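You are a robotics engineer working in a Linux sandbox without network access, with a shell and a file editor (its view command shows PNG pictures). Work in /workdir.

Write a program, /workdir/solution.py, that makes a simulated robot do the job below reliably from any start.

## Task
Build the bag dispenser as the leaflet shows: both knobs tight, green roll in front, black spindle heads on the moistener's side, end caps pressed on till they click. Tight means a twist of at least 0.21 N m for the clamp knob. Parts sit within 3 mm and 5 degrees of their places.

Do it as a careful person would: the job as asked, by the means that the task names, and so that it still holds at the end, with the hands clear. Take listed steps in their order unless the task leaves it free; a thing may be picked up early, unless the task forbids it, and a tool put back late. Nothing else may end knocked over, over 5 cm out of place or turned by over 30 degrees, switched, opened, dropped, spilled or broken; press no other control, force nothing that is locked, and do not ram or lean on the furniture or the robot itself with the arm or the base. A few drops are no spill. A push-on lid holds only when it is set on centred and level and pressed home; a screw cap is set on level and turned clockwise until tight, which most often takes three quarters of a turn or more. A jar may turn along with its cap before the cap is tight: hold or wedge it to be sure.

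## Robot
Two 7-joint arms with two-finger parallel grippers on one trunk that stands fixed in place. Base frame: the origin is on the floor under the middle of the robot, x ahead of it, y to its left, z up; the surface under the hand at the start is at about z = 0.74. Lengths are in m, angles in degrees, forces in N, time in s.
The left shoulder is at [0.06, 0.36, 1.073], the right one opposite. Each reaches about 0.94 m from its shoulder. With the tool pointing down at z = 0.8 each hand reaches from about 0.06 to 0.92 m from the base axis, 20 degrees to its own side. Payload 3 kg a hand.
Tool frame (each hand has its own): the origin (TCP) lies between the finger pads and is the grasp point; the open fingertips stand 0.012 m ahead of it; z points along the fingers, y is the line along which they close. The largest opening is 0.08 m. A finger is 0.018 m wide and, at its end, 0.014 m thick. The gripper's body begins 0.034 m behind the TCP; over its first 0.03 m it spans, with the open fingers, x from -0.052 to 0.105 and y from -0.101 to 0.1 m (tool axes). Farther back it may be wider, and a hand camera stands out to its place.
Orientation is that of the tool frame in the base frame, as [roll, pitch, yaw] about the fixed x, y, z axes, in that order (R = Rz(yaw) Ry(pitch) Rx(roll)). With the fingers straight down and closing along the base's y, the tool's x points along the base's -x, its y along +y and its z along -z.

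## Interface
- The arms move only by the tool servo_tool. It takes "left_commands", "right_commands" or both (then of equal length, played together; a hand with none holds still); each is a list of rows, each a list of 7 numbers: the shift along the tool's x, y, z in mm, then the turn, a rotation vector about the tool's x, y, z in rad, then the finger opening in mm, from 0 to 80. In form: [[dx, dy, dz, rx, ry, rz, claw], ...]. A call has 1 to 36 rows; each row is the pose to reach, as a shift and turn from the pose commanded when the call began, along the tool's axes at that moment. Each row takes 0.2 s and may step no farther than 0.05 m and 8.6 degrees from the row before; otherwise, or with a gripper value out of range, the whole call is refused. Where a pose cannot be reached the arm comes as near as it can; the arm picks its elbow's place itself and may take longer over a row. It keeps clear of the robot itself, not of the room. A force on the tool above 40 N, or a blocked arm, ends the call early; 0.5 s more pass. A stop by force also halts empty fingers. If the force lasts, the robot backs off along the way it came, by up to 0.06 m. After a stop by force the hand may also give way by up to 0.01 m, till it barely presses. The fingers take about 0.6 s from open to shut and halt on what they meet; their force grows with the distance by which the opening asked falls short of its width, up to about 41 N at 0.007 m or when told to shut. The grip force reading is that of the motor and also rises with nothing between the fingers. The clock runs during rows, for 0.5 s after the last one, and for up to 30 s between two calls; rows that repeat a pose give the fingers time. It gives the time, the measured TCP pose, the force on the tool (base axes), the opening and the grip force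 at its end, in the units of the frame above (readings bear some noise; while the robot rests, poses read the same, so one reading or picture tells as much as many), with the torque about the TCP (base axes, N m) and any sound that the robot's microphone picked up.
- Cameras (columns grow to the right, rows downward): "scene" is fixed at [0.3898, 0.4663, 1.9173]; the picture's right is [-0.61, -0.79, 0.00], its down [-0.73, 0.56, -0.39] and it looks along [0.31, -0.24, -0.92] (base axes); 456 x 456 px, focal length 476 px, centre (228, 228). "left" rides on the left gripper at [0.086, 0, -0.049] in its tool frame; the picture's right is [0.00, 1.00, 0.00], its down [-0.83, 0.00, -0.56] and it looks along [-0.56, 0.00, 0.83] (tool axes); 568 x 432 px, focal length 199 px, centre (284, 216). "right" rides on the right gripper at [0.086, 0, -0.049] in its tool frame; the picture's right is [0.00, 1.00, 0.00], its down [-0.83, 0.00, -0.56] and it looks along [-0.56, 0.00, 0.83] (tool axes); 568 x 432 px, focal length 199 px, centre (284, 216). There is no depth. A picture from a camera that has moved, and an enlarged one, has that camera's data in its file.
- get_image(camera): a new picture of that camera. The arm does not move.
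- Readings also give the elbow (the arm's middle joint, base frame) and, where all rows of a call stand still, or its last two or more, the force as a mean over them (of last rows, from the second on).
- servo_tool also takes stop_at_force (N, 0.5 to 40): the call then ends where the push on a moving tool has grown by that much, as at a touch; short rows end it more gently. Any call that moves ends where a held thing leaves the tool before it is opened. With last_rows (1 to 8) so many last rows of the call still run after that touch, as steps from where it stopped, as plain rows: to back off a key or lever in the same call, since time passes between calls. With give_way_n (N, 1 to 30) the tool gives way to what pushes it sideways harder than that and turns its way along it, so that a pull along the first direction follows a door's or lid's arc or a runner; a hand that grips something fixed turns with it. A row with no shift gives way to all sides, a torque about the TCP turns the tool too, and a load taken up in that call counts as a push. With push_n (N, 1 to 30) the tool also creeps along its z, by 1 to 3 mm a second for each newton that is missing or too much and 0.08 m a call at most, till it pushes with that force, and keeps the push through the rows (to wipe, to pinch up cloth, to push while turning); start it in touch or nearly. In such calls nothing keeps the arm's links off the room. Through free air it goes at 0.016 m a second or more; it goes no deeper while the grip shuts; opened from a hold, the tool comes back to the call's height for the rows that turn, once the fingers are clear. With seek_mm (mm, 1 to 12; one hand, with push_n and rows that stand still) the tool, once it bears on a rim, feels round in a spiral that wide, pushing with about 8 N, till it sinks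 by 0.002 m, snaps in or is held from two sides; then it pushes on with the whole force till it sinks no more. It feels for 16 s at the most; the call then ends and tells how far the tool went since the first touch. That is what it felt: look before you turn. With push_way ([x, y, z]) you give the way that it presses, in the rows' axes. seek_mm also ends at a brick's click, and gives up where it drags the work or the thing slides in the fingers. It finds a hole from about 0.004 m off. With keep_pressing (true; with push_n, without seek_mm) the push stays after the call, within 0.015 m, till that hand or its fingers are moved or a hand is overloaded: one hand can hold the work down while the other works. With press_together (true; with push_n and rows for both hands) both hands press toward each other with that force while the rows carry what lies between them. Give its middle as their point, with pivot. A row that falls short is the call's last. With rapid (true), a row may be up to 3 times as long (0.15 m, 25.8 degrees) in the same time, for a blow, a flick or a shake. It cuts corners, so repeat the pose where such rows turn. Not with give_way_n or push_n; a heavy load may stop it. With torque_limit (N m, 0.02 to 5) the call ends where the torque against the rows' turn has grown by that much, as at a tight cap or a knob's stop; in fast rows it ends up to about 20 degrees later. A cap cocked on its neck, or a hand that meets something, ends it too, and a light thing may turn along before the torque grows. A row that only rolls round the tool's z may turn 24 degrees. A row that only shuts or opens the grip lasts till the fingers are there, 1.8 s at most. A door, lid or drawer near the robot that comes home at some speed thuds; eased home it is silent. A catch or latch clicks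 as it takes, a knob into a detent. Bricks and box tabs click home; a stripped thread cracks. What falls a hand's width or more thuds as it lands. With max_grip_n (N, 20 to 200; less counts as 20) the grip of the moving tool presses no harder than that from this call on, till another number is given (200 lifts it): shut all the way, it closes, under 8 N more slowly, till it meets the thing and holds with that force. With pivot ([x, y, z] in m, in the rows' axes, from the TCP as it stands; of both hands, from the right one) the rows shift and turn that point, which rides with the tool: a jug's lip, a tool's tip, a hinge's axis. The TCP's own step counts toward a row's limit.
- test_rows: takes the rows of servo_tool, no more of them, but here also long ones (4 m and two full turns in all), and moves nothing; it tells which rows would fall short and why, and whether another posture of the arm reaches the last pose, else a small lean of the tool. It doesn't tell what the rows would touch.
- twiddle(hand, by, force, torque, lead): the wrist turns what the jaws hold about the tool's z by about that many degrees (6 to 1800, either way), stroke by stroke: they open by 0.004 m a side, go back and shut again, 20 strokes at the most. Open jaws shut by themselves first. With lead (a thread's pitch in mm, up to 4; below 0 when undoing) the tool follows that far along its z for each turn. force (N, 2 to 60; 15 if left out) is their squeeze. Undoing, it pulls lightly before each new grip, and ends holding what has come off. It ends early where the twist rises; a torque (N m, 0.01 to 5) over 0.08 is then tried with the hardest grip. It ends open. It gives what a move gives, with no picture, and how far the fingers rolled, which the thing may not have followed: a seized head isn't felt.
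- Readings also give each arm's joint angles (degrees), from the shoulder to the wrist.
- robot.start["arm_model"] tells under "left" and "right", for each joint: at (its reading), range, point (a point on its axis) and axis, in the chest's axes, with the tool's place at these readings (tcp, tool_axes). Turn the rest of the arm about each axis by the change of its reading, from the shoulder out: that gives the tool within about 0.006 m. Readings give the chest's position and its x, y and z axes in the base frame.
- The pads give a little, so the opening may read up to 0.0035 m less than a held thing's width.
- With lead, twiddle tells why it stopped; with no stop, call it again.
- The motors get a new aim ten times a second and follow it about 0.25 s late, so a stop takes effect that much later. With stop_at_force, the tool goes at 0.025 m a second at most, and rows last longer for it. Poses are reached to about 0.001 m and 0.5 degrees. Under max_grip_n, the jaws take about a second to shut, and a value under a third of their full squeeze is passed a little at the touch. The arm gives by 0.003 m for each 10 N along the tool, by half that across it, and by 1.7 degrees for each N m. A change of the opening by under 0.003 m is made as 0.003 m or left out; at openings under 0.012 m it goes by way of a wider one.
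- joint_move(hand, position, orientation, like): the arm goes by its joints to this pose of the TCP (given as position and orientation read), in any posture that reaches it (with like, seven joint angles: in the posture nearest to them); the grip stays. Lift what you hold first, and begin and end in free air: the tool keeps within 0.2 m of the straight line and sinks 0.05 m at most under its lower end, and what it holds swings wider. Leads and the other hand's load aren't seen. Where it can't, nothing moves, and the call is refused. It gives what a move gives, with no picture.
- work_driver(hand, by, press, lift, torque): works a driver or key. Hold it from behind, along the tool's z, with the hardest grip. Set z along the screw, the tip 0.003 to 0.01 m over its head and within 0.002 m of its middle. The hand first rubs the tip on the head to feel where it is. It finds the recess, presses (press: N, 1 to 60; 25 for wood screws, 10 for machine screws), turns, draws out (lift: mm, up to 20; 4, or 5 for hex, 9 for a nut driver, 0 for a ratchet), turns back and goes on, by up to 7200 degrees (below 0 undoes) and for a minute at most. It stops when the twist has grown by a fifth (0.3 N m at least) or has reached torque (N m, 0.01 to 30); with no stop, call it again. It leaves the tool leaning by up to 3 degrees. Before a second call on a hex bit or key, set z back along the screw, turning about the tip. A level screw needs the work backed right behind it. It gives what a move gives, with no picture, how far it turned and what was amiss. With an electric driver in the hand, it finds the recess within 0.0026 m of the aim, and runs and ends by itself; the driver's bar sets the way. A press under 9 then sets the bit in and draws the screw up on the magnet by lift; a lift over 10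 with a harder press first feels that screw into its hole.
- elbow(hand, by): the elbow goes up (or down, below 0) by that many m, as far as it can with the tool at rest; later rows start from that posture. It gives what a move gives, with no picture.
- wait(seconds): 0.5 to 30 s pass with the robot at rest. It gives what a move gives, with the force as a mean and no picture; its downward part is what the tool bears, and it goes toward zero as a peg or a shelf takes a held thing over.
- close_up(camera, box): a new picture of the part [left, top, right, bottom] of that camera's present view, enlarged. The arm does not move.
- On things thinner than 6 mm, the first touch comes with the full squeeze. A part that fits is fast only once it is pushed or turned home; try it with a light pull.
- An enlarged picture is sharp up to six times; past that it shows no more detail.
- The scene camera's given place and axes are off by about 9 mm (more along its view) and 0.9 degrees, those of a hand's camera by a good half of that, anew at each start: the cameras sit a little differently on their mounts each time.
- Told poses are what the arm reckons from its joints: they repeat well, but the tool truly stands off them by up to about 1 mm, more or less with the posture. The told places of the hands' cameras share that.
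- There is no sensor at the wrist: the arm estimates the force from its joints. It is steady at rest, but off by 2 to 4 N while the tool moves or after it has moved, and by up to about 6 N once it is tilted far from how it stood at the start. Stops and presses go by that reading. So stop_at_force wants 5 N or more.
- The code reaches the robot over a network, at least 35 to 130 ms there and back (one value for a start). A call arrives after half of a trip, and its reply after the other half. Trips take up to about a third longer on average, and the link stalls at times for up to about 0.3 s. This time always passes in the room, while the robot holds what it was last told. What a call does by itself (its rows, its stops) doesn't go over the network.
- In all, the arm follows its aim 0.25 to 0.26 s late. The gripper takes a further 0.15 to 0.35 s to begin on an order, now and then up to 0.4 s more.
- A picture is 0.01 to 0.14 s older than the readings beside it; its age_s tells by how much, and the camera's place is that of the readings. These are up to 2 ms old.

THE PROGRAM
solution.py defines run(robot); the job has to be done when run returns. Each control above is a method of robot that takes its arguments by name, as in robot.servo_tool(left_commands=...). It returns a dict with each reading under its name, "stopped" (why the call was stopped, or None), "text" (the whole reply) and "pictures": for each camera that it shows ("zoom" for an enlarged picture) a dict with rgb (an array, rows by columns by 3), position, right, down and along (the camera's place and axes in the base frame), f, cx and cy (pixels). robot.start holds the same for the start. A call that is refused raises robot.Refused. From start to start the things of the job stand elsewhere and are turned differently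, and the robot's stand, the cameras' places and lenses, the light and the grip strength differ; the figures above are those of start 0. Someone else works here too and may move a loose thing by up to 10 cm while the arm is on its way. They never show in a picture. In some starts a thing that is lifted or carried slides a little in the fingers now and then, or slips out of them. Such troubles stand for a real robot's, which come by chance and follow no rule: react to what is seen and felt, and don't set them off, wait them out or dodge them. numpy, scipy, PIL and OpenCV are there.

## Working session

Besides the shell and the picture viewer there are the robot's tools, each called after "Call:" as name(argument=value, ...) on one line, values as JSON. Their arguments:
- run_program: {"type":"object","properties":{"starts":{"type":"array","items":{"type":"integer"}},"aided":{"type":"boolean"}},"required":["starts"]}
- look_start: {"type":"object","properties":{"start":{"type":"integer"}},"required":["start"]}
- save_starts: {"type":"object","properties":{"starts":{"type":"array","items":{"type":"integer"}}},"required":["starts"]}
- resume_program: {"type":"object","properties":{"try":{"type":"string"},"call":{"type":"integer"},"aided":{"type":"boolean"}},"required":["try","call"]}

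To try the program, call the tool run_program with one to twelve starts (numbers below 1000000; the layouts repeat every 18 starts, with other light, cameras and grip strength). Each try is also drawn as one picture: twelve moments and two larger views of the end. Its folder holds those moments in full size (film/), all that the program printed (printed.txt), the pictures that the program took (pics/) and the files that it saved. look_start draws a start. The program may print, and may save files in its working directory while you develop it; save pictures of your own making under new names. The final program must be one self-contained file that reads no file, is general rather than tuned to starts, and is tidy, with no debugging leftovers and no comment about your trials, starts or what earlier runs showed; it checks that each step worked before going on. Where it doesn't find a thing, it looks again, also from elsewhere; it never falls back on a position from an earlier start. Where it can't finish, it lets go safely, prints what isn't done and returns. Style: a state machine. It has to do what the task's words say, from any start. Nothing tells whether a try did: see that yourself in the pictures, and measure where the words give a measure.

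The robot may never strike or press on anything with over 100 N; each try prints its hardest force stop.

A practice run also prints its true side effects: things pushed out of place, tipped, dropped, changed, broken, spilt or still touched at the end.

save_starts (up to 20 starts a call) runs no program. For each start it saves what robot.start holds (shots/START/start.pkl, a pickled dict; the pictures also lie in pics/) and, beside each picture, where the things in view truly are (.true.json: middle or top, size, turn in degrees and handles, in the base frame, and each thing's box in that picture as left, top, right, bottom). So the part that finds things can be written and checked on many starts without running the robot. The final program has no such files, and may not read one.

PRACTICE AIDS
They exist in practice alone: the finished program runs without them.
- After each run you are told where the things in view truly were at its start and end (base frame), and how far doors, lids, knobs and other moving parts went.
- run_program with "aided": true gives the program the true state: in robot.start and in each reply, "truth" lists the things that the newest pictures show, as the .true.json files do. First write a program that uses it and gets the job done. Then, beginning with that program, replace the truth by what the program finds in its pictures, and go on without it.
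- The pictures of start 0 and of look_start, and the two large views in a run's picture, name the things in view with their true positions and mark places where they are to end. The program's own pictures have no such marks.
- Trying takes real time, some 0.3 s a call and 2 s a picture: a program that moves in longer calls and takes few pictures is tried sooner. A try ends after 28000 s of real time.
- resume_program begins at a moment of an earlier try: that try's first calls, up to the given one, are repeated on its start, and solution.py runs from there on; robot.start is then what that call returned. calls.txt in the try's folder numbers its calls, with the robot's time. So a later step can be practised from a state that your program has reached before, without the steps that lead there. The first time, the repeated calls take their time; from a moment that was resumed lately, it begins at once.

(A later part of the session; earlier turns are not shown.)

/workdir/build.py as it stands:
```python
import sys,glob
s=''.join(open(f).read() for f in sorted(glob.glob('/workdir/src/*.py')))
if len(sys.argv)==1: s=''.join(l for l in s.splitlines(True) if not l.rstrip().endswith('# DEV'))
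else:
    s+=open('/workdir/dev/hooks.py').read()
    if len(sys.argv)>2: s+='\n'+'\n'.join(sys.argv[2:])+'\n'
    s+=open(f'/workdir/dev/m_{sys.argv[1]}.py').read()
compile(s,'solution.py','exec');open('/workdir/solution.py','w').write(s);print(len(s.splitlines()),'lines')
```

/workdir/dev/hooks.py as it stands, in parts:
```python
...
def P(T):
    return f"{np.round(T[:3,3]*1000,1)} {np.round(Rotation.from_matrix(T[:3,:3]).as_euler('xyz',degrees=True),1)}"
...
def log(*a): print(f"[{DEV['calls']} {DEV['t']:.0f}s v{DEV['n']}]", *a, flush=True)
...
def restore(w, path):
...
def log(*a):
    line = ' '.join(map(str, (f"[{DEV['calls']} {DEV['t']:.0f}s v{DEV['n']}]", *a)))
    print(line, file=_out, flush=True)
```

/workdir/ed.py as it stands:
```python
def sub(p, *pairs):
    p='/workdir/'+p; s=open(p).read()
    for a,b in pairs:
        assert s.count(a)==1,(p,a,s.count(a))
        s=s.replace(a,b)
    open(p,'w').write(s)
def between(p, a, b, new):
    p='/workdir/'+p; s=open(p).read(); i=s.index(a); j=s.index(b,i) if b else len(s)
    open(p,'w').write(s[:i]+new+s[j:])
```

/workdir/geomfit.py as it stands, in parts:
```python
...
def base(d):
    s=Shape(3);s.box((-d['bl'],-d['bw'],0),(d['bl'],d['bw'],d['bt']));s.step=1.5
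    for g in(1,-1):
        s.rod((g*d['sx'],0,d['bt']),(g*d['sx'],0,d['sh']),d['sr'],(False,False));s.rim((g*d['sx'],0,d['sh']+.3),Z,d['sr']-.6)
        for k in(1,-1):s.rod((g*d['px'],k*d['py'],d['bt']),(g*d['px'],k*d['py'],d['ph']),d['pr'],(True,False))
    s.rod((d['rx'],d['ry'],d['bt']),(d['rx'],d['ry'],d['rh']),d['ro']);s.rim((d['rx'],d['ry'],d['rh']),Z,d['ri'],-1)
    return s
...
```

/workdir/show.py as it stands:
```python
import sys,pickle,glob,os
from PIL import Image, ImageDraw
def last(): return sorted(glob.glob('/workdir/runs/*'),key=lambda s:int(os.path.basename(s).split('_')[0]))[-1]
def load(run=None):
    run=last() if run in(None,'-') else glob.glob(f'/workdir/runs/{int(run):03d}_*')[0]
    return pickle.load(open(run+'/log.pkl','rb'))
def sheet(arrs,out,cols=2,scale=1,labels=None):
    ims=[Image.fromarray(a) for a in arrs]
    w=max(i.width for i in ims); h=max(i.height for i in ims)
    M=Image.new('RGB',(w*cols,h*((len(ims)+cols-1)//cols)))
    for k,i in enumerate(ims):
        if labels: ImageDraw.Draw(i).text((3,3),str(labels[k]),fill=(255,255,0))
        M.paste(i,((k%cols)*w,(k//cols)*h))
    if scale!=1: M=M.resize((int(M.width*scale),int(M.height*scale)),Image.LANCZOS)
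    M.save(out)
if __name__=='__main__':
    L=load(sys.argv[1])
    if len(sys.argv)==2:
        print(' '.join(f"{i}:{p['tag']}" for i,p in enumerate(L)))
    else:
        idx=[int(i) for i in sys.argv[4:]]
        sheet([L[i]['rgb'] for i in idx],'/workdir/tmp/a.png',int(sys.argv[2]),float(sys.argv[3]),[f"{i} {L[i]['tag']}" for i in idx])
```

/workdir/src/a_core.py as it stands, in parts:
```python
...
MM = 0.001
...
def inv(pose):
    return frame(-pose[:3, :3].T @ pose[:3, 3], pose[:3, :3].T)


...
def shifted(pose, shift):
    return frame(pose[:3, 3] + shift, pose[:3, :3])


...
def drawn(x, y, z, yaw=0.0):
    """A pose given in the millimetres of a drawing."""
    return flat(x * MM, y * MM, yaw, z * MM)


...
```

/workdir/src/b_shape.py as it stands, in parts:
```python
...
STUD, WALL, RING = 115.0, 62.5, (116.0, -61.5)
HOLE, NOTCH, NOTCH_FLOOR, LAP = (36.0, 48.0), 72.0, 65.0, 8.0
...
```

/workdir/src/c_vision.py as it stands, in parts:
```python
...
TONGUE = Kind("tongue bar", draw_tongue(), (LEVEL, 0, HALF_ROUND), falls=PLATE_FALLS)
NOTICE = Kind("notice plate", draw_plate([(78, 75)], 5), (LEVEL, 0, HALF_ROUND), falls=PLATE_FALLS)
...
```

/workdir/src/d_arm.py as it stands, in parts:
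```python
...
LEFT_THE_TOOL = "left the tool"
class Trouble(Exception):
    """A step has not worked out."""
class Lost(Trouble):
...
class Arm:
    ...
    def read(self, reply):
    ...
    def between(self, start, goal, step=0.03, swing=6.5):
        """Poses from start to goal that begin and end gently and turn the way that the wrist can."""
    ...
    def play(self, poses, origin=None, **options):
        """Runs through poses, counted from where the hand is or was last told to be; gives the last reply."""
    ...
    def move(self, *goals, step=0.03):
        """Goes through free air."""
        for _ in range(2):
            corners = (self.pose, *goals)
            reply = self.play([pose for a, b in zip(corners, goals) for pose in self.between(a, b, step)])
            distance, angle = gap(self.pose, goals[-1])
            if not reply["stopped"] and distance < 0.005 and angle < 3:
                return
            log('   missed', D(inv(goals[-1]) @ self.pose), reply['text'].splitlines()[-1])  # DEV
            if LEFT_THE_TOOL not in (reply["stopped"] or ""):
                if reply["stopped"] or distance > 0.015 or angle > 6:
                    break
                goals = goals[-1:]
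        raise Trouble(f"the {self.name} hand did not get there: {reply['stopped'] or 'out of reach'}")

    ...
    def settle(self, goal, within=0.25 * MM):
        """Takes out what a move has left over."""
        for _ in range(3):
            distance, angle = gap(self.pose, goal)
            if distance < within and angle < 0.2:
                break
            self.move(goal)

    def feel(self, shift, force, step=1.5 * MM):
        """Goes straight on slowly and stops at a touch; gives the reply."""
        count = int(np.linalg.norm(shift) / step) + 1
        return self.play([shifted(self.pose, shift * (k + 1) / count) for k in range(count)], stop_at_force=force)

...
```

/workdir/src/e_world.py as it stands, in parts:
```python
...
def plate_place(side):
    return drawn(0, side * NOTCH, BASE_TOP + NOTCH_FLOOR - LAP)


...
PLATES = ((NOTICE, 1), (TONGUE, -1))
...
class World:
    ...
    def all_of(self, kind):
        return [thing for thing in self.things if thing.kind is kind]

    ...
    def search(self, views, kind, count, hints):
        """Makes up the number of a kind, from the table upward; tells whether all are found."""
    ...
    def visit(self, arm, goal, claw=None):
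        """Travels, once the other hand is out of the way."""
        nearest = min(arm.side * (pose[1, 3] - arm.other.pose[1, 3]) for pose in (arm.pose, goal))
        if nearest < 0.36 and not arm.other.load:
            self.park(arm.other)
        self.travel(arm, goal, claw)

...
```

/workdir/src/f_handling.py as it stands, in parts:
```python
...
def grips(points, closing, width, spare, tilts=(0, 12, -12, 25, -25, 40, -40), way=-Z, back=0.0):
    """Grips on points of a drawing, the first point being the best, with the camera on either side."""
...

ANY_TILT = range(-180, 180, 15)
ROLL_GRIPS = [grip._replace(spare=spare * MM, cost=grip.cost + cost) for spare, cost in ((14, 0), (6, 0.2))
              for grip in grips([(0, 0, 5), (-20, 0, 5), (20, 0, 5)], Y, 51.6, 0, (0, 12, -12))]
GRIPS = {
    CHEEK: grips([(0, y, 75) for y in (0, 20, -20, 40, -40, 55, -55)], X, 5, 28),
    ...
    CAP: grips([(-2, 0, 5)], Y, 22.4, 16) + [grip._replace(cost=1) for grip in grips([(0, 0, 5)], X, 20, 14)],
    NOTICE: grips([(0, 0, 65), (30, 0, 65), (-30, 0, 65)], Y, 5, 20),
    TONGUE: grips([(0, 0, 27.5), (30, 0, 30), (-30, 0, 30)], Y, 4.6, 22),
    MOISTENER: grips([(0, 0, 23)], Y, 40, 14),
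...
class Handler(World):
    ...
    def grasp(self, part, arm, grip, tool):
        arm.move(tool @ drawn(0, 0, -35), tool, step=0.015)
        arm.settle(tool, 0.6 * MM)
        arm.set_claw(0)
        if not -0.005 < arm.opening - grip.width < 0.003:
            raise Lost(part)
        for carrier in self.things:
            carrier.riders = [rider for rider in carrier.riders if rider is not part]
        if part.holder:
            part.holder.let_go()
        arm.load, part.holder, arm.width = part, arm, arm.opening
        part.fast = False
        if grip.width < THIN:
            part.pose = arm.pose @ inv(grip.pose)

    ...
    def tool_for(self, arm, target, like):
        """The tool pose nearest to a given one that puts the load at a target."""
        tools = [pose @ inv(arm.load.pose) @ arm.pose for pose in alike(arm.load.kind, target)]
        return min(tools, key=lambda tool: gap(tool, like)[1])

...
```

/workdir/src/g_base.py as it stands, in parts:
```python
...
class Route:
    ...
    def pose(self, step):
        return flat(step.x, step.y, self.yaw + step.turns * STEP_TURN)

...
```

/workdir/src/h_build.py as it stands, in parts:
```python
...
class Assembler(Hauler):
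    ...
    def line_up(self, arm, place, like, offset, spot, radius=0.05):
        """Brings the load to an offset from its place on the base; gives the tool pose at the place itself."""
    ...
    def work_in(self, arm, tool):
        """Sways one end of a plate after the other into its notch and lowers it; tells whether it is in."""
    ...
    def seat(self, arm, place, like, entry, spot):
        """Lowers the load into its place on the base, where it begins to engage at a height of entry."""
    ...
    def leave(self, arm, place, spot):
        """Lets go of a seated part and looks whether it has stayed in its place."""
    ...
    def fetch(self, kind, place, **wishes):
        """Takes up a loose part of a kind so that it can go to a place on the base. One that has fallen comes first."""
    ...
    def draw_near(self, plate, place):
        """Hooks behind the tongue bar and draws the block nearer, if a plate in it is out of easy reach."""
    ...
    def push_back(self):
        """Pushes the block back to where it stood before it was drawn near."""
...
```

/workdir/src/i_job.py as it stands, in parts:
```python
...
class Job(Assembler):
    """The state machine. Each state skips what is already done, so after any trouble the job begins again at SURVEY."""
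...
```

View /workdir/tmp/a.png

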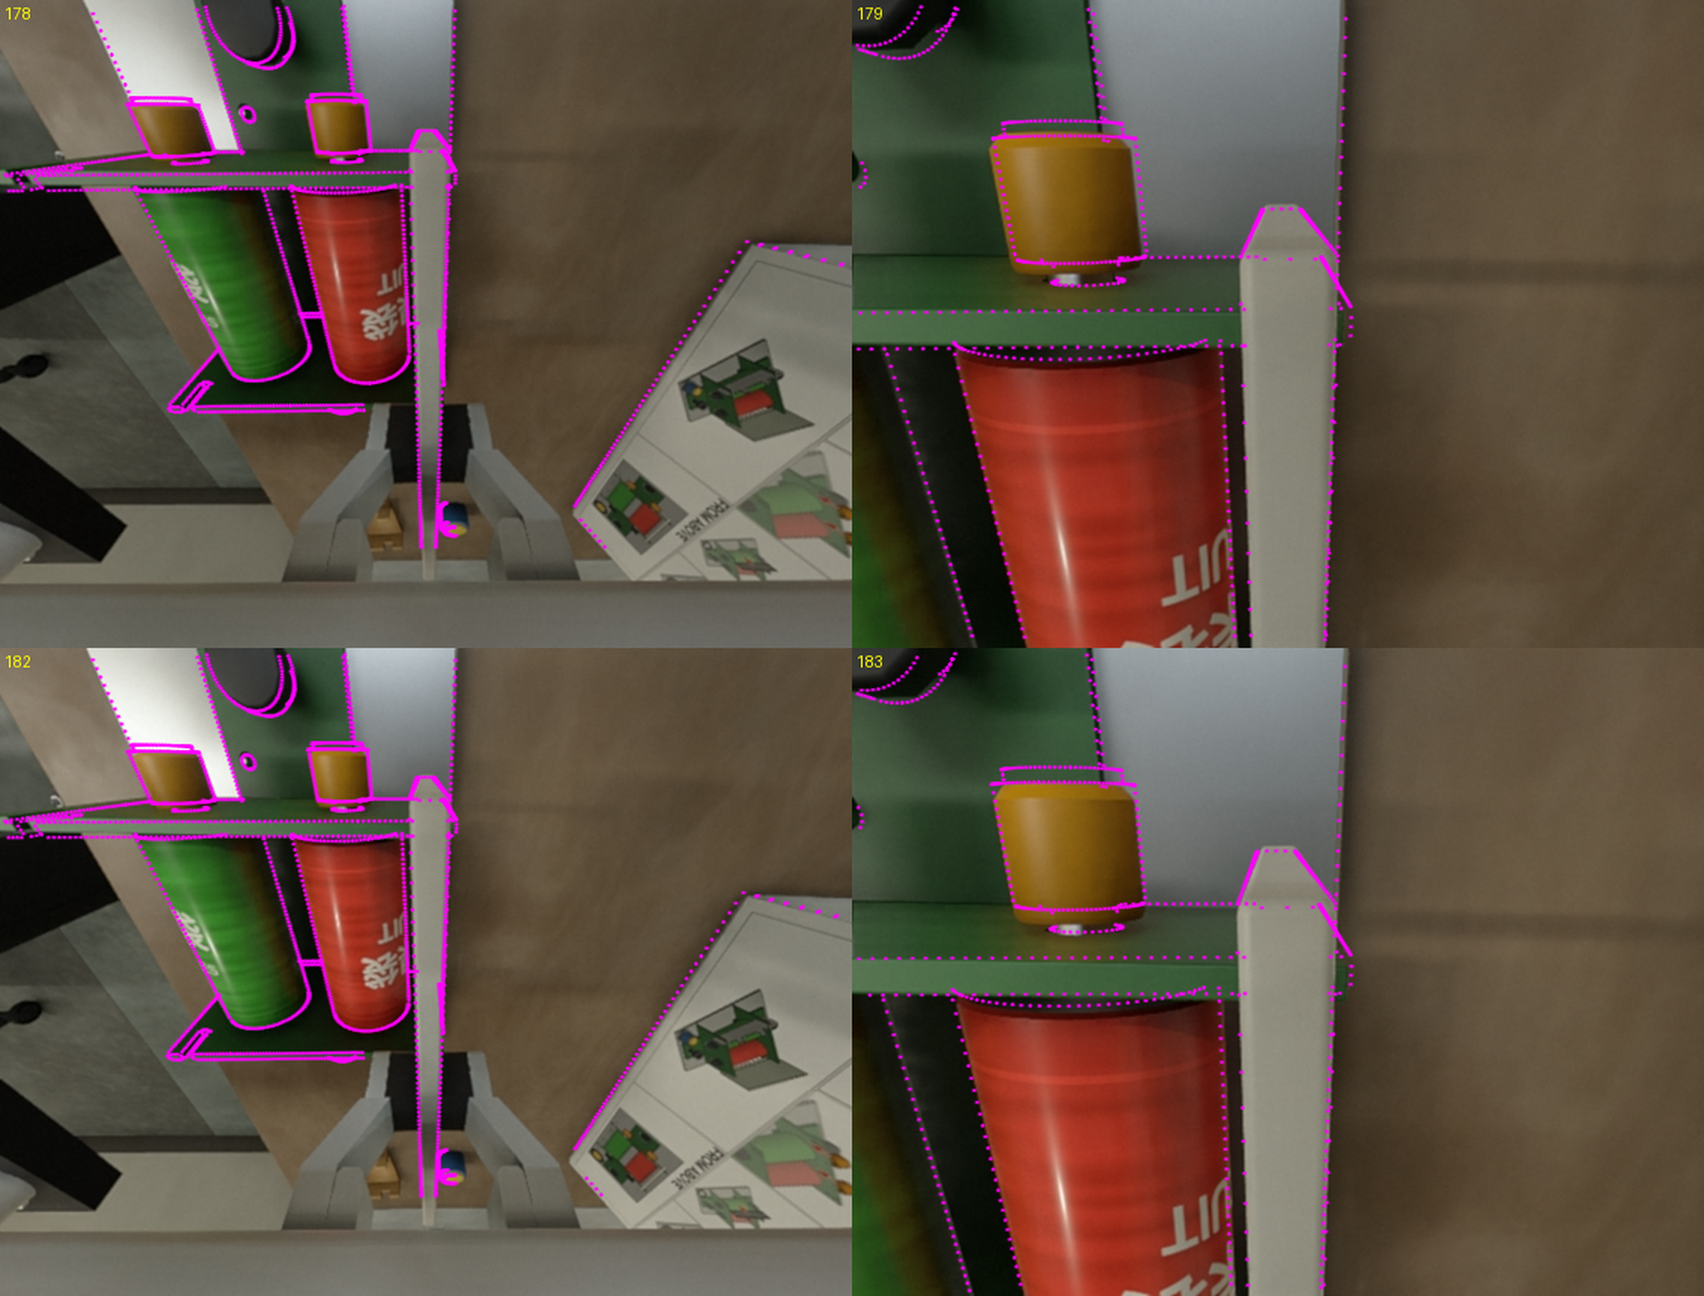

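```bash
cd /workdir && for s in 114 115; do echo == $s; grep -n "missed" runs/053_start$s/log.txt | head -4 | cut -c1-420 | sed 's/  */ /g'; n=$(grep -n "TROUBLE PLATES the left" runs/053_start$s/log.txt | head -1 | cut -d: -f1); sed -n "$((n-8)),$((n+6))p" runs/053_start$s/log.txt | grep -v "stock\|SNAP\|STATE [BCKR][AHNO]\|trials\|mount" | cut -c1-200 | sed 's/  */ /g'; done; cat dev/hooks.py
```

```text
== 114
54:[91 172s v28] missed [-0.92 -0.12 10.9 ] [0. 0. 0.] chest axes: [[1.0, 0.0, 0.0], [0.0, 1.0, 0.0], [0.0, 0.0, 1.0]]
55:[92 172s v28] missed [-1.91 -0.53 8.82] [0. 0. 0.] chest axes: [[1.0, 0.0, 0.0], [0.0, 1.0, 0.0], [0.0, 0.0, 1.0]]
295:[639 1361s v184] missed [ 1.07 4.48 -22.67] [-0.14 0.2 0.19] chest axes: [[1.0, 0.0, 0.001], [0.0, 1.0, 0.0005], [-0.001, -0.0005, 1.0]]
299:[641 1366s v184] missed [-2.46 -4.56 22.64] [ 0.1 0. -0. ] chest axes: [[1.0, 0.0, 0.0], [0.0, 1.0, 0.0], [0.0, 0.0, 1.0]]
[633 1351s v181] sight base 0.80 [ 0.6 -0.4 -0.49] [0.22 0.05 0.16] red roll 0.83 [ 0.49 -0.83 -0.04] [-0. 0.22 0.1 ]
[636 1353s v183] sight base 0.78 [ 0.09 -1.27 -0.61] [-0.42 -0.17 -0.02] green roll 0.80 [-0.29 -0.43 0.17] [ 0. -0.1 -0.27]
[636 1353s v183] STATE PLATES
[636 1353s v183] take notice plate left [867.5 362.6 813. ] [180. -12. 65.3] [742.7 21.8 868.9] [-179.6 -11.8 89.9]
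[638 1358s v184] measure left notice plate 0.85 [ 0.2 -0.3 0. ] [ 0. 0. -0.12]
[639 1361s v184] missed [ 1.07 4.48 -22.67] [-0.14 0.2 0.19] chest axes: [[1.0, 0.0, 0.001], [0.0, 1.0, 0.0005], [-0.001, -0.0005, 1.0]]
[639 1361s v184] TROUBLE PLATES the left hand did not get there: out of reach
[639 1361s v184] STATE RECOVER
[641 1366s v184] missed [-2.46 -4.56 22.64] [ 0.1 0. -0. ] chest axes: [[1.0, 0.0, 0.0], [0.0, 1.0, 0.0], [0.0, 0.0, 1.0]]
[641 1366s v184] TROUBLE RECOVER the left hand did not get there: out of reach
[641 1366s v184] STATE RECOVER
== 115
39:[53 126s v16] missed [-0.95 -2.15 5.45] [ 0.76 -0.1 -0.29] chest axes: [[1.0, 0.0, 0.0], [0.0, 1.0, 0.0], [0.0, 0.0, 1.0]]
325:[735 1559s v203] missed [ 0.16 4.08 -20.2 ] [-1.5 0.4 -0.1] chest axes: [[1.0, 0.0, 0.0011], [0.0, 1.0, 0.0006], [-0.0011, -0.0006, 1.0]]
329:[737 1564s v203] missed [-0.51 -3.36 19.69] [ 1.4 -0.3 -0. ] chest axes: [[1.0, 0.0, -0.0001], [0.0, 1.0, 0.0], [0.0001, 0.0, 1.0]]
372:[766 1634s v216] missed [ 0.37 3.33 -20.7 ] [-0.3 0.2 -0.06] chest axes: [[1.0, 0.0, 0.001], [0.0, 1.0, 0.0006], [-0.001, -0.0006, 1.0]]
[729 1548s v200] sight base 0.74 [-0.45 1.11 0.08] [ 0.59 -0.01 -0.03] red roll 0.69 [-0. 0.87 -0.7 ] [-0. 0.1 0.04]
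[732 1551s v202] sight base 0.49 [ 0.79 -0.6 0.09] [-0.47 -0.56 0.03] green roll 0.61 [-0.42 0.59 1.67] [ 0. 0.07 -0.04]
[732 1551s v202] STATE PLATES
[732 1551s v202] take notice plate left [817.3 530.8 813. ] [180. 0. 61.8] [774.3 123.9 869.5] [-179.5 0.6 90.8]
[734 1557s v203] measure left notice plate 0.82 [0.76 1.19 0. ] [0. 0. 0.06]
[735 1559s v203] missed [ 0.16 4.08 -20.2 ] [-1.5 0.4 -0.1] chest axes: [[1.0, 0.0, 0.0011], [0.0, 1.0, 0.0006], [-0.0011, -0.0006, 1.0]]
[735 1559s v203] TROUBLE PLATES the left hand did not get there: out of reach
[735 1559s v203] STATE RECOVER
[737 1564s v203] missed [-0.51 -3.36 19.69] [ 1.4 -0.3 -0. ] chest axes: [[1.0, 0.0, -0.0001], [0.0, 1.0, 0.0], [0.0001, 0.0, 1.0]]
[737 1564s v203] TROUBLE RECOVER the left hand did not get there: out of reach
[737 1564s v203] STATE RECOVER


# ================= DEV HOOKS =================
import pickle, os, time as _time
np.set_printoptions(suppress=True, precision=2, linewidth=200)
DEV = dict(world=None, n=0, calls=0, t=0)
KINDS = {k.name: k for k in list(globals().values()) if isinstance(k, Kind) and k not in (FULL_BLOCK, FULL_REST)}
def P(T):
    return f"{np.round(T[:3,3]*1000,1)} {np.round(Rotation.from_matrix(T[:3,:3]).as_euler('xyz',degrees=True),1)}"
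def D(T):
    v = untwist(T); return f"{np.round(v[:3]*1000,2)} {np.round(np.degrees(v[3:]),2)}"
def log(*a): print(f"[{DEV['calls']} {DEV['t']:.0f}s v{DEV['n']}]", *a, flush=True)
_look = Arm.look
def look(self, *a, **k):
    v = _look(self, *a, **k); DEV['calls'] += 1
    os.makedirs('v', exist_ok=True); w = DEV['world']
    pickle.dump(dict(rgb=v.rgb, f=v.focal, c=v.centre, tool=v.tool, name=self.name, opening=self.opening, mount=self.mount, tone=self.table_tone,
                     things=[(t.kind.name, t.pose, t.holder and t.holder.name) for t in w.things] if w else []), open(f"v/{DEV['n']:03d}.pkl", 'wb'))
    v.id = DEV['n']; DEV['n'] += 1
    return v
Arm.look = look
_call = Arm.call
def call(self, control, **k):
    r = _call(self, control, **k); DEV['calls'] += 1; DEV['t'] = r['time_s']
    opts = {a: b for a, b in k.items() if 'commands' not in a}
    if r['stopped'] or r.get('heard') or opts or DEV.get('verbose'):
        log('   ', self.name, control, opts, P(self.pose), 'F', self.force, 'M', self.torque, 'w', round(self.opening*1000,1), r[self.name+'_finger_force'], '|', r['stopped'], {a: b for a, b in r.items() if a not in DEV['keys'] and 'joints allow' not in a and 'stopped in' not in a and 'mean force' not in a})
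    return r
Arm.call = call
_winit = World.__init__
def winit(self, robot):
    _winit(self, robot); DEV['world'] = self; DEV['keys'] = set(robot.start) | {'truth'}
World.__init__ = winit
def report(w):
    for t in w.things: log('    stock', t.kind.name, np.round(t.middle*1000,1), P(t.pose), round(t.support,2))
    for a in w.arms: log('    mount', a.name, D(inv(MOUNT) @ a.mount))
def snap(w, tag):
    """state for resume_program, keyed by the number of calls made so far"""
    idx = {id(t): k for k, t in enumerate(w.things)}
    st = dict(top=tuple(w.top), things=[(t.kind.name, t.kind is FULL_BLOCK, t.pose, t.holder and t.holder.name, [idx[id(r)] for r in t.riders]) for t in w.things],
              arms=[(a.mount, a.table_tone, a.claw, a.width, a.pose, a.opening) for a in w.arms], calls=DEV['calls'], extra=dict(fast=[k for k, t in enumerate(w.things) if t.fast], home=w.block_home))
    os.makedirs('s', exist_ok=True); pickle.dump(st, open(f"s/{DEV['calls']}.pkl", 'wb')); log('SNAP', tag)
def restore(w, path):
    st = pickle.load(open(path, 'rb')); w.top = TableTop(*st.get('top', (0.552,-.5,.65))); DEV['calls'] = st['calls']
    w.things = [Part(BLOCK if n == 'plate block' else KINDS[n], p) for n, full, p, h, r in st['things']]
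    for t, (n, full, p, h, r) in zip(w.things, st['things']):
        t.riders = [w.things[k] for k in r]
        if h: t.holder = getattr(w, h); t.holder.load = t
    for a, v in zip(w.arms, st['arms']): a.mount, a.table_tone, a.claw, a.width, a.pose, a.opening = v
    w.base = w.all_of(BASE)[0]
    w.block = w.all_of(BLOCK)[0]
    w.block_home = st['extra']['home']
    for k in st['extra']['fast']: w.things[k].fast = True
_ainit = Arm.__init__
def ainit(self, robot, name):
    if name + '_position' not in robot.start:
        robot.start.update({h + k: v for h in HANDS for k, v in (('_position', [0,0,0]), ('_orientation', [0,0,0]), ('_gripper_width', 0.0), ('_contact_force', [0,0,0]), ('_torque', [0,0,0]), ('_joint angles', [0]*7))})
    _ainit(self, robot, name)
Arm.__init__ = ainit
_measure = World.measure
def measure(self, arm, part, *a, **k):
    b = part.pose; ok = _measure(self, arm, part, *a, **k)
    log('   measure', arm.name, part.kind.name, 'held' if part.holder else '', round(part.support, 2), D(inv(b) @ part.pose))
    return ok
World.measure = measure
import builtins
_out = open('log.txt', 'w') if __name__ != '__main__' and 'TOP' not in globals() and not os.path.exists('/workdir/tmp/offline.%d' % os.getpid()) and os.getcwd() != '/workdir' else None
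def log(*a):
    line = ' '.join(map(str, (f"[{DEV['calls']} {DEV['t']:.0f}s v{DEV['n']}]", *a)))
    print(line, file=_out, flush=True)
```

```bash
cd /workdir && cat > moved.py <<'EOF'
# list TROUBLE "not where" events with stock positions before/after
import re,glob,sys,numpy as np
for d in sorted(glob.glob('runs/0[4-9]*'))+sorted(glob.glob('runs/1*')):
    try:L=open(d+'/log.txt').read().split('\n')
    except:continue
    stocks=[];cur=None;ev=[]
    for l in L:
        m=re.search(r'stock ([a-z ]+) \[([^\]]*)\]',l)
        if m:
            if cur is None:cur=[];stocks.append((cur,list(ev)));ev=[]
            cur.append((m[1],np.array(m[2].split(),float)))
        else:
            cur=None
            if 'TROUBLE' in l or 'SLIP' in l:ev.append(l)
    for (a,_),(b,e) in zip(stocks,stocks[1:]):
        m=e and re.search(r'the ([a-z ]+) is not where',e[0])
        if m:
            A=[p for n,p in a if n==m[1]];B=[p for n,p in b if n==m[1]]
            A2=[p for p in A if all(np.linalg.norm(p-q)>8 for q in B)];B2=[q for q in B if all(np.linalg.norm(p-q)>8 for p in A)]
            print(d[5:],e[0][:14],m[1],[tuple(p.round().astype(int).tolist()) for p in A2],'->',[tuple(p.round().astype(int).tolist()) for p in B2])
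EOF
python3 moved.py | cut -c1-200; python3 off.py 53.115 2 1.2 189 202
```

```text
040_start44 [28 79s v10] T cheek [(842, -168, 782)] -> [(797, -176, 782)]
041_start47 [540 1189s v15 notice plate [(893, 454, 786)] -> [(830, 479, 786)]
041_start47 [568 1257s v16 notice plate [] -> []
041_start47 [596 1326s v17 notice plate [] -> []
041_start47 [624 1393s v19 notice plate [] -> []
041_start47 [652 1462s v20 notice plate [] -> []
041_start48 [204 499s v59] knob [(601, -145, 756)] -> [(643, 7, 769)]
045_start90 [199 351s v54] knob [(651, -89, 756)] -> [(646, -99, 756)]
045_start90 [250 466s v72] knob [] -> []
045_start90 [292 560s v86] knob [(646, -100, 756)] -> [(584, -74, 756)]
045_start90 [327 647s v99] knob [(584, -74, 756)] -> [(597, -75, 756)]
045_start90 [1367 2736s v4 notice plate [(806, 524, 792)] -> []
045_start92 [1162 2232s v3 green roll [] -> []
045_start92 [1192 2317s v3 end cap [] -> []
048_start100 [38 89s v12] T red roll [(725, 280, 766)] -> [(715, 349, 766)]
048_start102 [43 102s v13]  base [(785, 93, 754)] -> [(722, 100, 754)]
053_start108 [121 245s v33] cheek [(857, -126, 782)] -> [(850, -203, 782)]
053_start108 [525 1264s v15 green roll [(631, 389, 766)] -> [(608, 377, 766)]
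053_start108 [695 1640s v20 end cap [] -> []
053_start108 [728 1726s v22 end cap [] -> []
053_start113 [118 246s v33] cheek [(827, -277, 782), (917, 119, 782)] -> [(645, -127, 790), (1007, 96, 782)]
053_start114 [89 168s v28]  cheek [(951, 232, 782), (867, -203, 782)] -> [(671, -38, 791), (672, 144, 790)]
```

View /workdir/tmp/a.png

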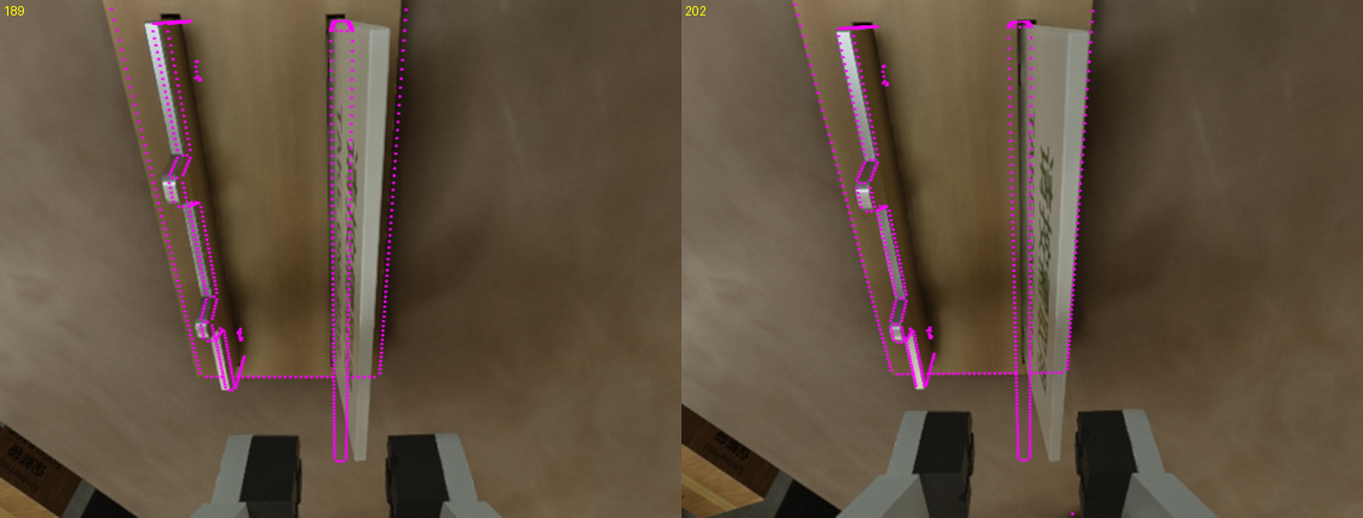

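```bash
cd /workdir && cat > tmp/e.py <<'EOF'
from ed import *
sub('src/f_handling.py',
 ('''    NOTICE: grips([(0, 0, 65), (30, 0, 65), (-30, 0, 65)], Y, 5, 20),
    TONGUE: grips([(0, 0, 27.5), (30, 0, 30), (-30, 0, 30)], Y, 4.6, 22),''',
  '''    NOTICE: wide_or_narrow(grips([(0, 0, 65), (30, 0, 65), (-30, 0, 65)], Y, 5, 40), 20, 1.5),
    TONGUE: wide_or_narrow(grips([(0, 0, 27.5), (30, 0, 30), (-30, 0, 30)], Y, 4.6, 28), 16, 1.5),'''),
 ('''ANY_TILT = range(-180, 180, 15)
ROLL_GRIPS = [grip._replace(spare=spare * MM, cost=grip.cost + cost) for spare, cost in ((14, 0), (6, 0.2))
              for grip in grips([(0, 0, 5), (-20, 0, 5), (20, 0, 5)], Y, 51.6, 0, (0, 12, -12))]
''', '''def wide_or_narrow(options, spare, cost):
    """Adds the same grips with less room to spare between the open fingers."""
    return options + [grip._replace(spare=spare * MM, cost=grip.cost + cost) for grip in options]


ANY_TILT = range(-180, 180, 15)
ROLL_GRIPS = wide_or_narrow(grips([(0, 0, 5), (-20, 0, 5), (20, 0, 5)], Y, 51.6, 14, (0, 12, -12)), 6, 0.2)
'''),
 ('''        arm.move(tool @ drawn(0, 0, -35), tool, step=0.015)
        arm.settle(tool, 0.6 * MM)
''', '''        near = tool @ drawn(0, 0, -35)
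        if arm.play(arm.between(arm.pose, near, 0.005) + arm.between(near, tool, 0.005), stop_at_force=15)["stopped"]:
            raise Lost(part)
        arm.settle(tool, 0.6 * MM)
'''))
sub('src/d_arm.py',
 ('''            if LEFT_THE_TOOL not in (reply["stopped"] or ""):
                if reply["stopped"] or distance > 0.015 or angle > 6:
''', '''            if not reply["stopped"] and np.linalg.norm(self.force) > 15:
                self.play([self.pose] * 3, goals[-1])
                raise Trouble(f"something is in the {self.name} hand's way")
            if LEFT_THE_TOOL not in (reply["stopped"] or ""):
                if reply["stopped"] or distance > 0.015 or angle > 6:
'''))
EOF
PYTHONPATH=. python3 tmp/e.py && cat > dev/m_x.py <<'EOF'
def run(robot):
    w = Job(robot); restore(w, '/workdir/runs/053_start115/s/630.pkl')
    for a in w.arms: a.read(robot.start)
    def sink(arm, tool):
        for force in (8, 14, 20, 26):
            arm.feel((tool[2, 3] - arm.pose[2, 3] - 6 * MM) * Z, force)
            log('   short', force, (inv(w.base.pose)[:3, :3] @ (arm.pose[:3, 3] - tool[:3, 3])) / MM)
            if arm.pose[2, 3] - tool[2, 3] < 2 * MM: break
        return arm.pose[2, 3] - tool[2, 3]
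    w.sink = sink
    for kind, side in PLATES:
        place = plate_place(side)
        w.draw_near(w.all_of(kind)[0], place)
        _, plan = w.fetch(kind, place); arm = plan.arm
        spot = math.copysign(WALL, plan.place[:3, 0] @ w.base.pose[:3, 0]), side * NOTCH, 90
        w.visit(arm, shifted(w.tool_for(arm, w.base.pose @ place, plan.place), 0.046 * Z))
        for bias in ((0, 0, 0), (0, 0, 0)):
            tool = w.line_up(arm, place, plan.place, 0.031 * Z, spot)
            ok = w.work_in(arm, tool); log('RESULT', kind.name, bias, ok, P(inv(arm.pose) @ arm.load.pose))
            arm.move(shifted(arm.pose, (tool[2, 3] + 0.03 - arm.pose[2, 3]) * Z), shifted(tool, 0.034 * Z), step=0.005)
        w.seat(arm, place, plan.place, .028, spot); w.leave(arm, place, spot)
    w.push_back()
EOF
python3 build.py x; ls runs/053_start115/s | tr '\n' ' '; sed -n 628,633p runs/053_start115/calls.txt | cut -c1-100
```

```text
2443 lines
19.pkl 27.pkl 283.pkl 401.pkl 536.pkl 550.pkl 567.pkl 630.pkl 697.pkl 709.pkl 726.pkl 732.pkl 735.pkl 737.pkl 740.pkl 757.pkl 763.pkl 766.pkl 768.pkl 771.pkl 788.pkl 815.pkl 818.pkl 820.pkl 823.pkl 840.pkl 853.pkl 856.pkl 858.pkl 861.pkl 87.pkl 878.pkl 884.pkl 887.pkl 889.pkl 892.pkl 909.pkl 915.pkl 918.pkl 920.pkl 923.pkl 940.pkl 946.pkl 949.pkl 951.pkl 628 1341.7 s servo_tool
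629 1342.0 s get_image
630 1342.1 s close_up
631 1347.9 s servo_tool
632 1348.0 s close_up
633 1350.5 s servo_tool
```

Call:
resume_program(try="053_start115", call=630)

```text
start 115: the program crashed; ended at 1574 s after 118 calls; force stops 0; side effects: disp notice is still touched; picture: runs/054_start115/film.png
truly, at the start (base frame, m): dispenser base middle [0.731, 0.119, 0.754], turned -99.0 degrees; dispenser cheek middle [0.877, -0.107, 0.782], turned 89.0 degrees; dispenser cheek middle [0.967, 0.295, 0.782], turned -22.0 degrees; green produce roll middle [0.636, 0.418, 0.765], turned 166.0 degrees; roll spindle middle [0.653, -0.325, 0.766], turned -169.0 degrees; red produce roll middle [0.717, 0.428, 0.765], turned 179.0 degrees; roll spindle middle [0.712, -0.316, 0.766], turned -169.0 degrees; tongue bar middle [0.837, 0.518, 0.771], turned -118.0 degrees; notice plate middle [0.886, 0.491, 0.785], turned -118.0 degrees; finger moistener middle [0.819, -0.279, 0.756], turned 111.0 degrees; clamp knob middle [0.636, -0.134, 0.755], turned -101.0 degrees; clamp knob middle [0.723, -0.137, 0.755], turned -73.0 degrees; end cap middle [0.722, 0.574, 0.751], turned 158.0 degrees; end cap middle [0.595, 0.508, 0.751], turned 159.0 degrees; spindle rest middle [0.681, -0.308, 0.754], turned -82.0 degrees; plate block middle [0.862, 0.504, 0.75], turned -118.0 degrees
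truly, at the end (base frame, m): dispenser base middle [0.701, 0.123, 0.754], turned -89.0 degrees; dispenser cheek middle [0.7, 0.214, 0.79], turned 90.0 degrees; dispenser cheek middle [0.703, 0.032, 0.79], turned -88.0 degrees; green produce roll middle [0.665, 0.123, 0.792], turned 1.0 degrees; red produce roll middle [0.736, 0.121, 0.792], turned -179.0 degrees; roll spindle middle [0.737, 0.121, 0.795], turned -179.0 degrees; tongue bar middle [0.77, 0.555, 0.771], turned -119.0 degrees; notice plate middle [0.774, 0.122, 0.86], turned -89.0 degrees; finger moistener middle [0.819, -0.279, 0.756], turned 111.0 degrees; clamp knob middle [0.7, 0.238, 0.768], turned -102.0 degrees; clamp knob middle [0.703, 0.008, 0.768], turned -74.0 degrees; end cap middle [0.664, 0.198, 0.795], turned 180.0 degrees; end cap middle [0.736, 0.2, 0.795], turned -180.0 degrees; bread bag roll middle [0.674, -0.637, 0.762], turned 0.0 degrees; snack bag roll middle [0.674, -0.712, 0.762], turned 0.0 degrees; freezer sticker box middle [0.809, -0.633, 0.77], turned -87.0 degrees
Traceback (most recent call last):
  File "solution.py", line 2442, in run
    w.seat(arm, place, plan.place, .028, spot); w.leave(arm, place, spot)
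    ~~~~~~^^^^^^^^^^^^^^^^^^^^^^^^^^^^^^^^^^^^
  File "solution.py", line 1938, in seat
    arm.move(shifted(tool, (entry + 0.006) * Z), step=0.005)
    ~~~~~~~~^^^^^^^^^^^^^^^^^^^^^^^^^^^^^^^^^^^^^^^^^^^^^^^^
  File "solution.py", line 978, in move
    raise Trouble(f"the {self.name} hand did not get there: {reply['stopped'] or 'out of reach'}")
<run_path>.Trouble: the left hand did not get there: out of reach
```

```bash
cd /workdir && cat runs/054_start115/log.txt | cut -c1-190 | sed 's/  */ /g; s/stopped in row \([0-9]*\).*/STOP \1/' | tail -52
```

```text
[665 1416s v8] RESULT notice plate (0, 0, 0) False [-0.3 -0.4 62.9] [ 179.9 0. -179.8]
[668 1418s v10] sight base 0.58 [0.16 0.23 0.82] [ 0.02 0.07 -0.12] notice plate 0.74 [ 0.18 -0.23 -0.73] [-0.17 -0.26 0.04]
[674 1423s v12] sight base 0.44 [-0.07 -0.77 0.41] [0.04 0.05 0. ] notice plate 0.74 [-0.04 0.24 -0.01] [ 0.19 0.11 -0.01]
[679 1436s v12] left servo_tool {'stop_at_force': 14} [773.1 120.7 889.2] [179.5 -3.4 90.3] F [-0.1 1.7 -0.7] M [-0.01 0.12 0.31] w 5.1 34.8 | None {}
[680 1443s v12] left servo_tool {'stop_at_force': 14} [773.8 123.3 885.2] [180. -0.8 91.1] F [-2.3 -1.1 1.1] M [-0.01 0.21 -0.14] w 5.1 34.3 | None {}
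[682 1447s v12] left servo_tool {'stop_at_force': 8} [773.3 123.8 877.3] [179.5 -0.1 91.2] F [-1.2 -0.5 2. ] M [0.04 0.1 0.14] w 5.1 34.6 | STOP 10
[682 1447s v12] short 8 [-0.08 -0.28 8.19]
[683 1449s v12] left servo_tool {'stop_at_force': 14} [773.4 123.8 877.3] [179.6 -0.1 91.2] F [-1. 0. 2.4] M [ 0.01 0.11 -0.11] w 5.1 35.2 | STOP 8
[683 1449s v12] short 14 [-0.08 -0.18 8.19]
[684 1452s v12] left servo_tool {'stop_at_force': 20} [773.5 123.8 877.3] [179.6 -0.1 91.2] F [-1.4 0.3 2. ] M [-0.05 0.1 -0.22] w 5.1 35.4 | STOP 10
[684 1452s v12] short 20 [-0.08 -0.08 8.19]
[685 1454s v12] left servo_tool {'stop_at_force': 26} [774. 124.1 877.3] [179.4 -0.1 91.1] F [-8.7 3.8 24.6] M [ 0.01 0.37 -0.26] w 5.1 35.5 | None {}
[685 1454s v12] short 26 [-0.37 0.43 8.19]
[685 1454s v12] RESULT notice plate (0, 0, 0) False [-0.4 -0.4 63.6] [ 179.9 0.2 -179.8]
[686 1457s v12] missed [-0.28 -0.71 14.61] [0.11 0.19 0.26] chest axes: [[1.0, 0.0001, -0.0001], [-0.0001, 1.0, 0.0], [0.0001, 0.0, 1.0]]
[690 1460s v14] sight base 0.74 [-0.04 0.68 0.53] [ 0. 0.09 -0.15] notice plate 0.72 [ 0.36 0.01 -0.03] [ 0.01 -0.24 -0.02]
[696 1465s v16] sight base 0.45 [-0.3 0.23 0.68] [0. 0.11 0.12] notice plate 0.73 [-0.02 -0.02 0.52] [-0.01 0.04 -0.01]
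[701 1478s v16] left servo_tool {'stop_at_force': 14} [774. 120.8 890.6] [180. -3.8 90.1] F [-0.2 0.2 -0.4] M [-0.16 0.06 0.24] w 5.1 35.1 | None {}
[702 1485s v16] left servo_tool {'stop_at_force': 14} [774.5 123.6 886. ] [180. -1.4 90.8] F [-2.9 0. 0.6] M [-0.06 0.32 -0.23] w 5.1 35.0 | None {}
[704 1488s v16] left servo_tool {'stop_at_force': 8} [773.8 123.9 877.7] [179.9 -0.4 91.1] F [-0.9 -0.1 1.4] M [-0.01 0.21 0.01] w 5.1 34.6 | STOP 8
[704 1488s v16] short 8 [ 0.12 -0.76 8.87]
[705 1490s v16] left servo_tool {'stop_at_force': 14} [774.3 123.9 877.7] [-179.7 -0.3 91. ] F [-3.7 1.6 2. ] M [ 0.05 0.21 -0.21] w 5.1 34.8 | STOP 6
[705 1490s v16] short 14 [ 0.12 -0.26 8.87]
[706 1492s v16] left servo_tool {'stop_at_force': 20} [774.7 123.9 877.7] [-179.7 -0.3 90.9] F [-4.1 1.8 1.5] M [ 0.01 0.28 -0.22] w 5.1 35.1 | STOP 9
[706 1492s v16] short 20 [0.13 0.14 8.87]
[707 1495s v16] left servo_tool {'stop_at_force': 26} [774.8 124. 877.5] [-179.8 -0.2 90.8] F [-4.7 2.6 3.8] M [-0.08 0.25 -0.14] w 5.1 35.9 | STOP 10
[707 1495s v16] short 26 [0.03 0.24 8.67]
[710 1497s v18] sight base 0.49 [0.36 0.13 0.91] [0.02 0.08 0.03] notice plate 0.79 [ 0.09 -0.35 -0.68] [-0.27 -0.15 0.05]
[716 1502s v20] sight base 0.58 [-0.12 0.29 0.82] [ 0.02 0.04 -0.07] notice plate 0.76 [ 0.01 0.39 -0.21] [ 0.3 0.03 -0. ]
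[721 1515s v20] left servo_tool {'stop_at_force': 14} [773.6 120.4 890.5] [180. -3.5 89.9] F [ 0.7 -0.8 0.1] M [-0.02 0.1 0.37] w 5.1 35.2 | None {}
[722 1522s v20] left servo_tool {'stop_at_force': 14} [774.3 123.5 886.7] [-179.6 -1.1 91.1] F [-2.1 -1.4 1.1] M [ 0.01 0.22 -0.14] w 5.1 35.4 | None {}
[724 1526s v20] left servo_tool {'stop_at_force': 8} [774.2 123.9 877.9] [-179.8 -0.2 91.1] F [-0.1 -0.3 1.6] M [-0.01 0.22 -0.12] w 5.1 35.1 | STOP 9
[724 1526s v20] short 8 [-0.02 -0.72 8. ]
[725 1528s v20] left servo_tool {'stop_at_force': 14} [774. 124.2 877.7] [180. -0.1 91.2] F [-1.4 0.4 2.7] M [ 0.04 0.35 -0.14] w 5.1 35.7 | STOP 7
[725 1528s v20] short 14 [-0.32 -0.92 7.8 ]
[726 1530s v20] left servo_tool {'stop_at_force': 20} [774.1 124.1 877.6] [179.9 -0.2 91.2] F [-1.1 -0.4 2.7] M [ 0.12 0.24 -0.21] w 5.1 35.4 | STOP 10
[726 1530s v20] short 20 [-0.22 -0.82 7.7 ]
[727 1533s v20] left servo_tool {'stop_at_force': 26} [774.6 124.1 877.6] [179.9 -0.2 90.9] F [-3.2 0.7 4.5] M [ 0.08 0.45 -0.22] w 5.1 35.0 | STOP 10
[727 1533s v20] short 26 [-0.21 -0.32 7.7 ]
[730 1535s v22] sight base 0.49 [-0.18 -0.32 0.93] [-0.11 0.05 -0.13] notice plate 0.75 [ 0.06 -0.41 -0.1 ] [-0.31 -0.01 0. ]
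[736 1541s v24] sight base 0.59 [0.24 0.28 0.77] [0.01 0.07 0.01] notice plate 0.77 [ 0.04 0.37 -0.11] [ 0.3 0.01 -0.02]
[741 1553s v24] left servo_tool {'stop_at_force': 14} [773.9 119.8 891.7] [180. -3.5 89.7] F [ 1.5 -0.1 0. ] M [-0.06 0.13 -0.01] w 5.1 34.8 | None {}
[742 1561s v24] left servo_tool {'stop_at_force': 14} [774.3 122.9 887.4] [-179.5 -0.8 91.1] F [-2.1 -1.4 1.2] M [ 0.02 0.26 -0.15] w 5.1 35.0 | None {}
[744 1564s v24] left servo_tool {'stop_at_force': 8} [774.6 124.2 877.8] [180. -0.4 91. ] F [-2.9 -0.8 1.5] M [ 0.06 0.13 -0.13] w 5.1 34.9 | STOP 10
[744 1564s v24] short 8 [-0.52 -0.35 7.75]
[745 1566s v24] left servo_tool {'stop_at_force': 14} [774.7 124.1 877.9] [180. -0.5 90.9] F [-3.8 -0.3 1.4] M [ 0.13 0.07 -0.15] w 5.1 35.0 | STOP 7
[745 1566s v24] short 14 [-0.42 -0.25 7.85]
[746 1569s v24] left servo_tool {'stop_at_force': 20} [774.7 124. 877.9] [179.9 -0.7 90.9] F [-3. 0. 1.1] M [ 0.09 0.32 -0.21] w 5.1 34.6 | STOP 9
[746 1569s v24] short 20 [-0.32 -0.25 7.85]
[747 1572s v24] left servo_tool {'stop_at_force': 26} [775.1 124.1 877.7] [179.7 -0.5 90.8] F [-11.6 3.8 23.7] M [ 0.09 0.6 -0.12] w 5.1 35.2 | None {}
[747 1572s v24] short 26 [-0.42 0.15 7.65]
[748 1574s v24] missed [-0.84 -0.28 15.64] [-0.03 -0.05 -0.03] chest axes: [[1.0, 0.0, 0.0001], [0.0, 1.0, 0.0], [-0.0001, 0.0, 1.0]]
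```

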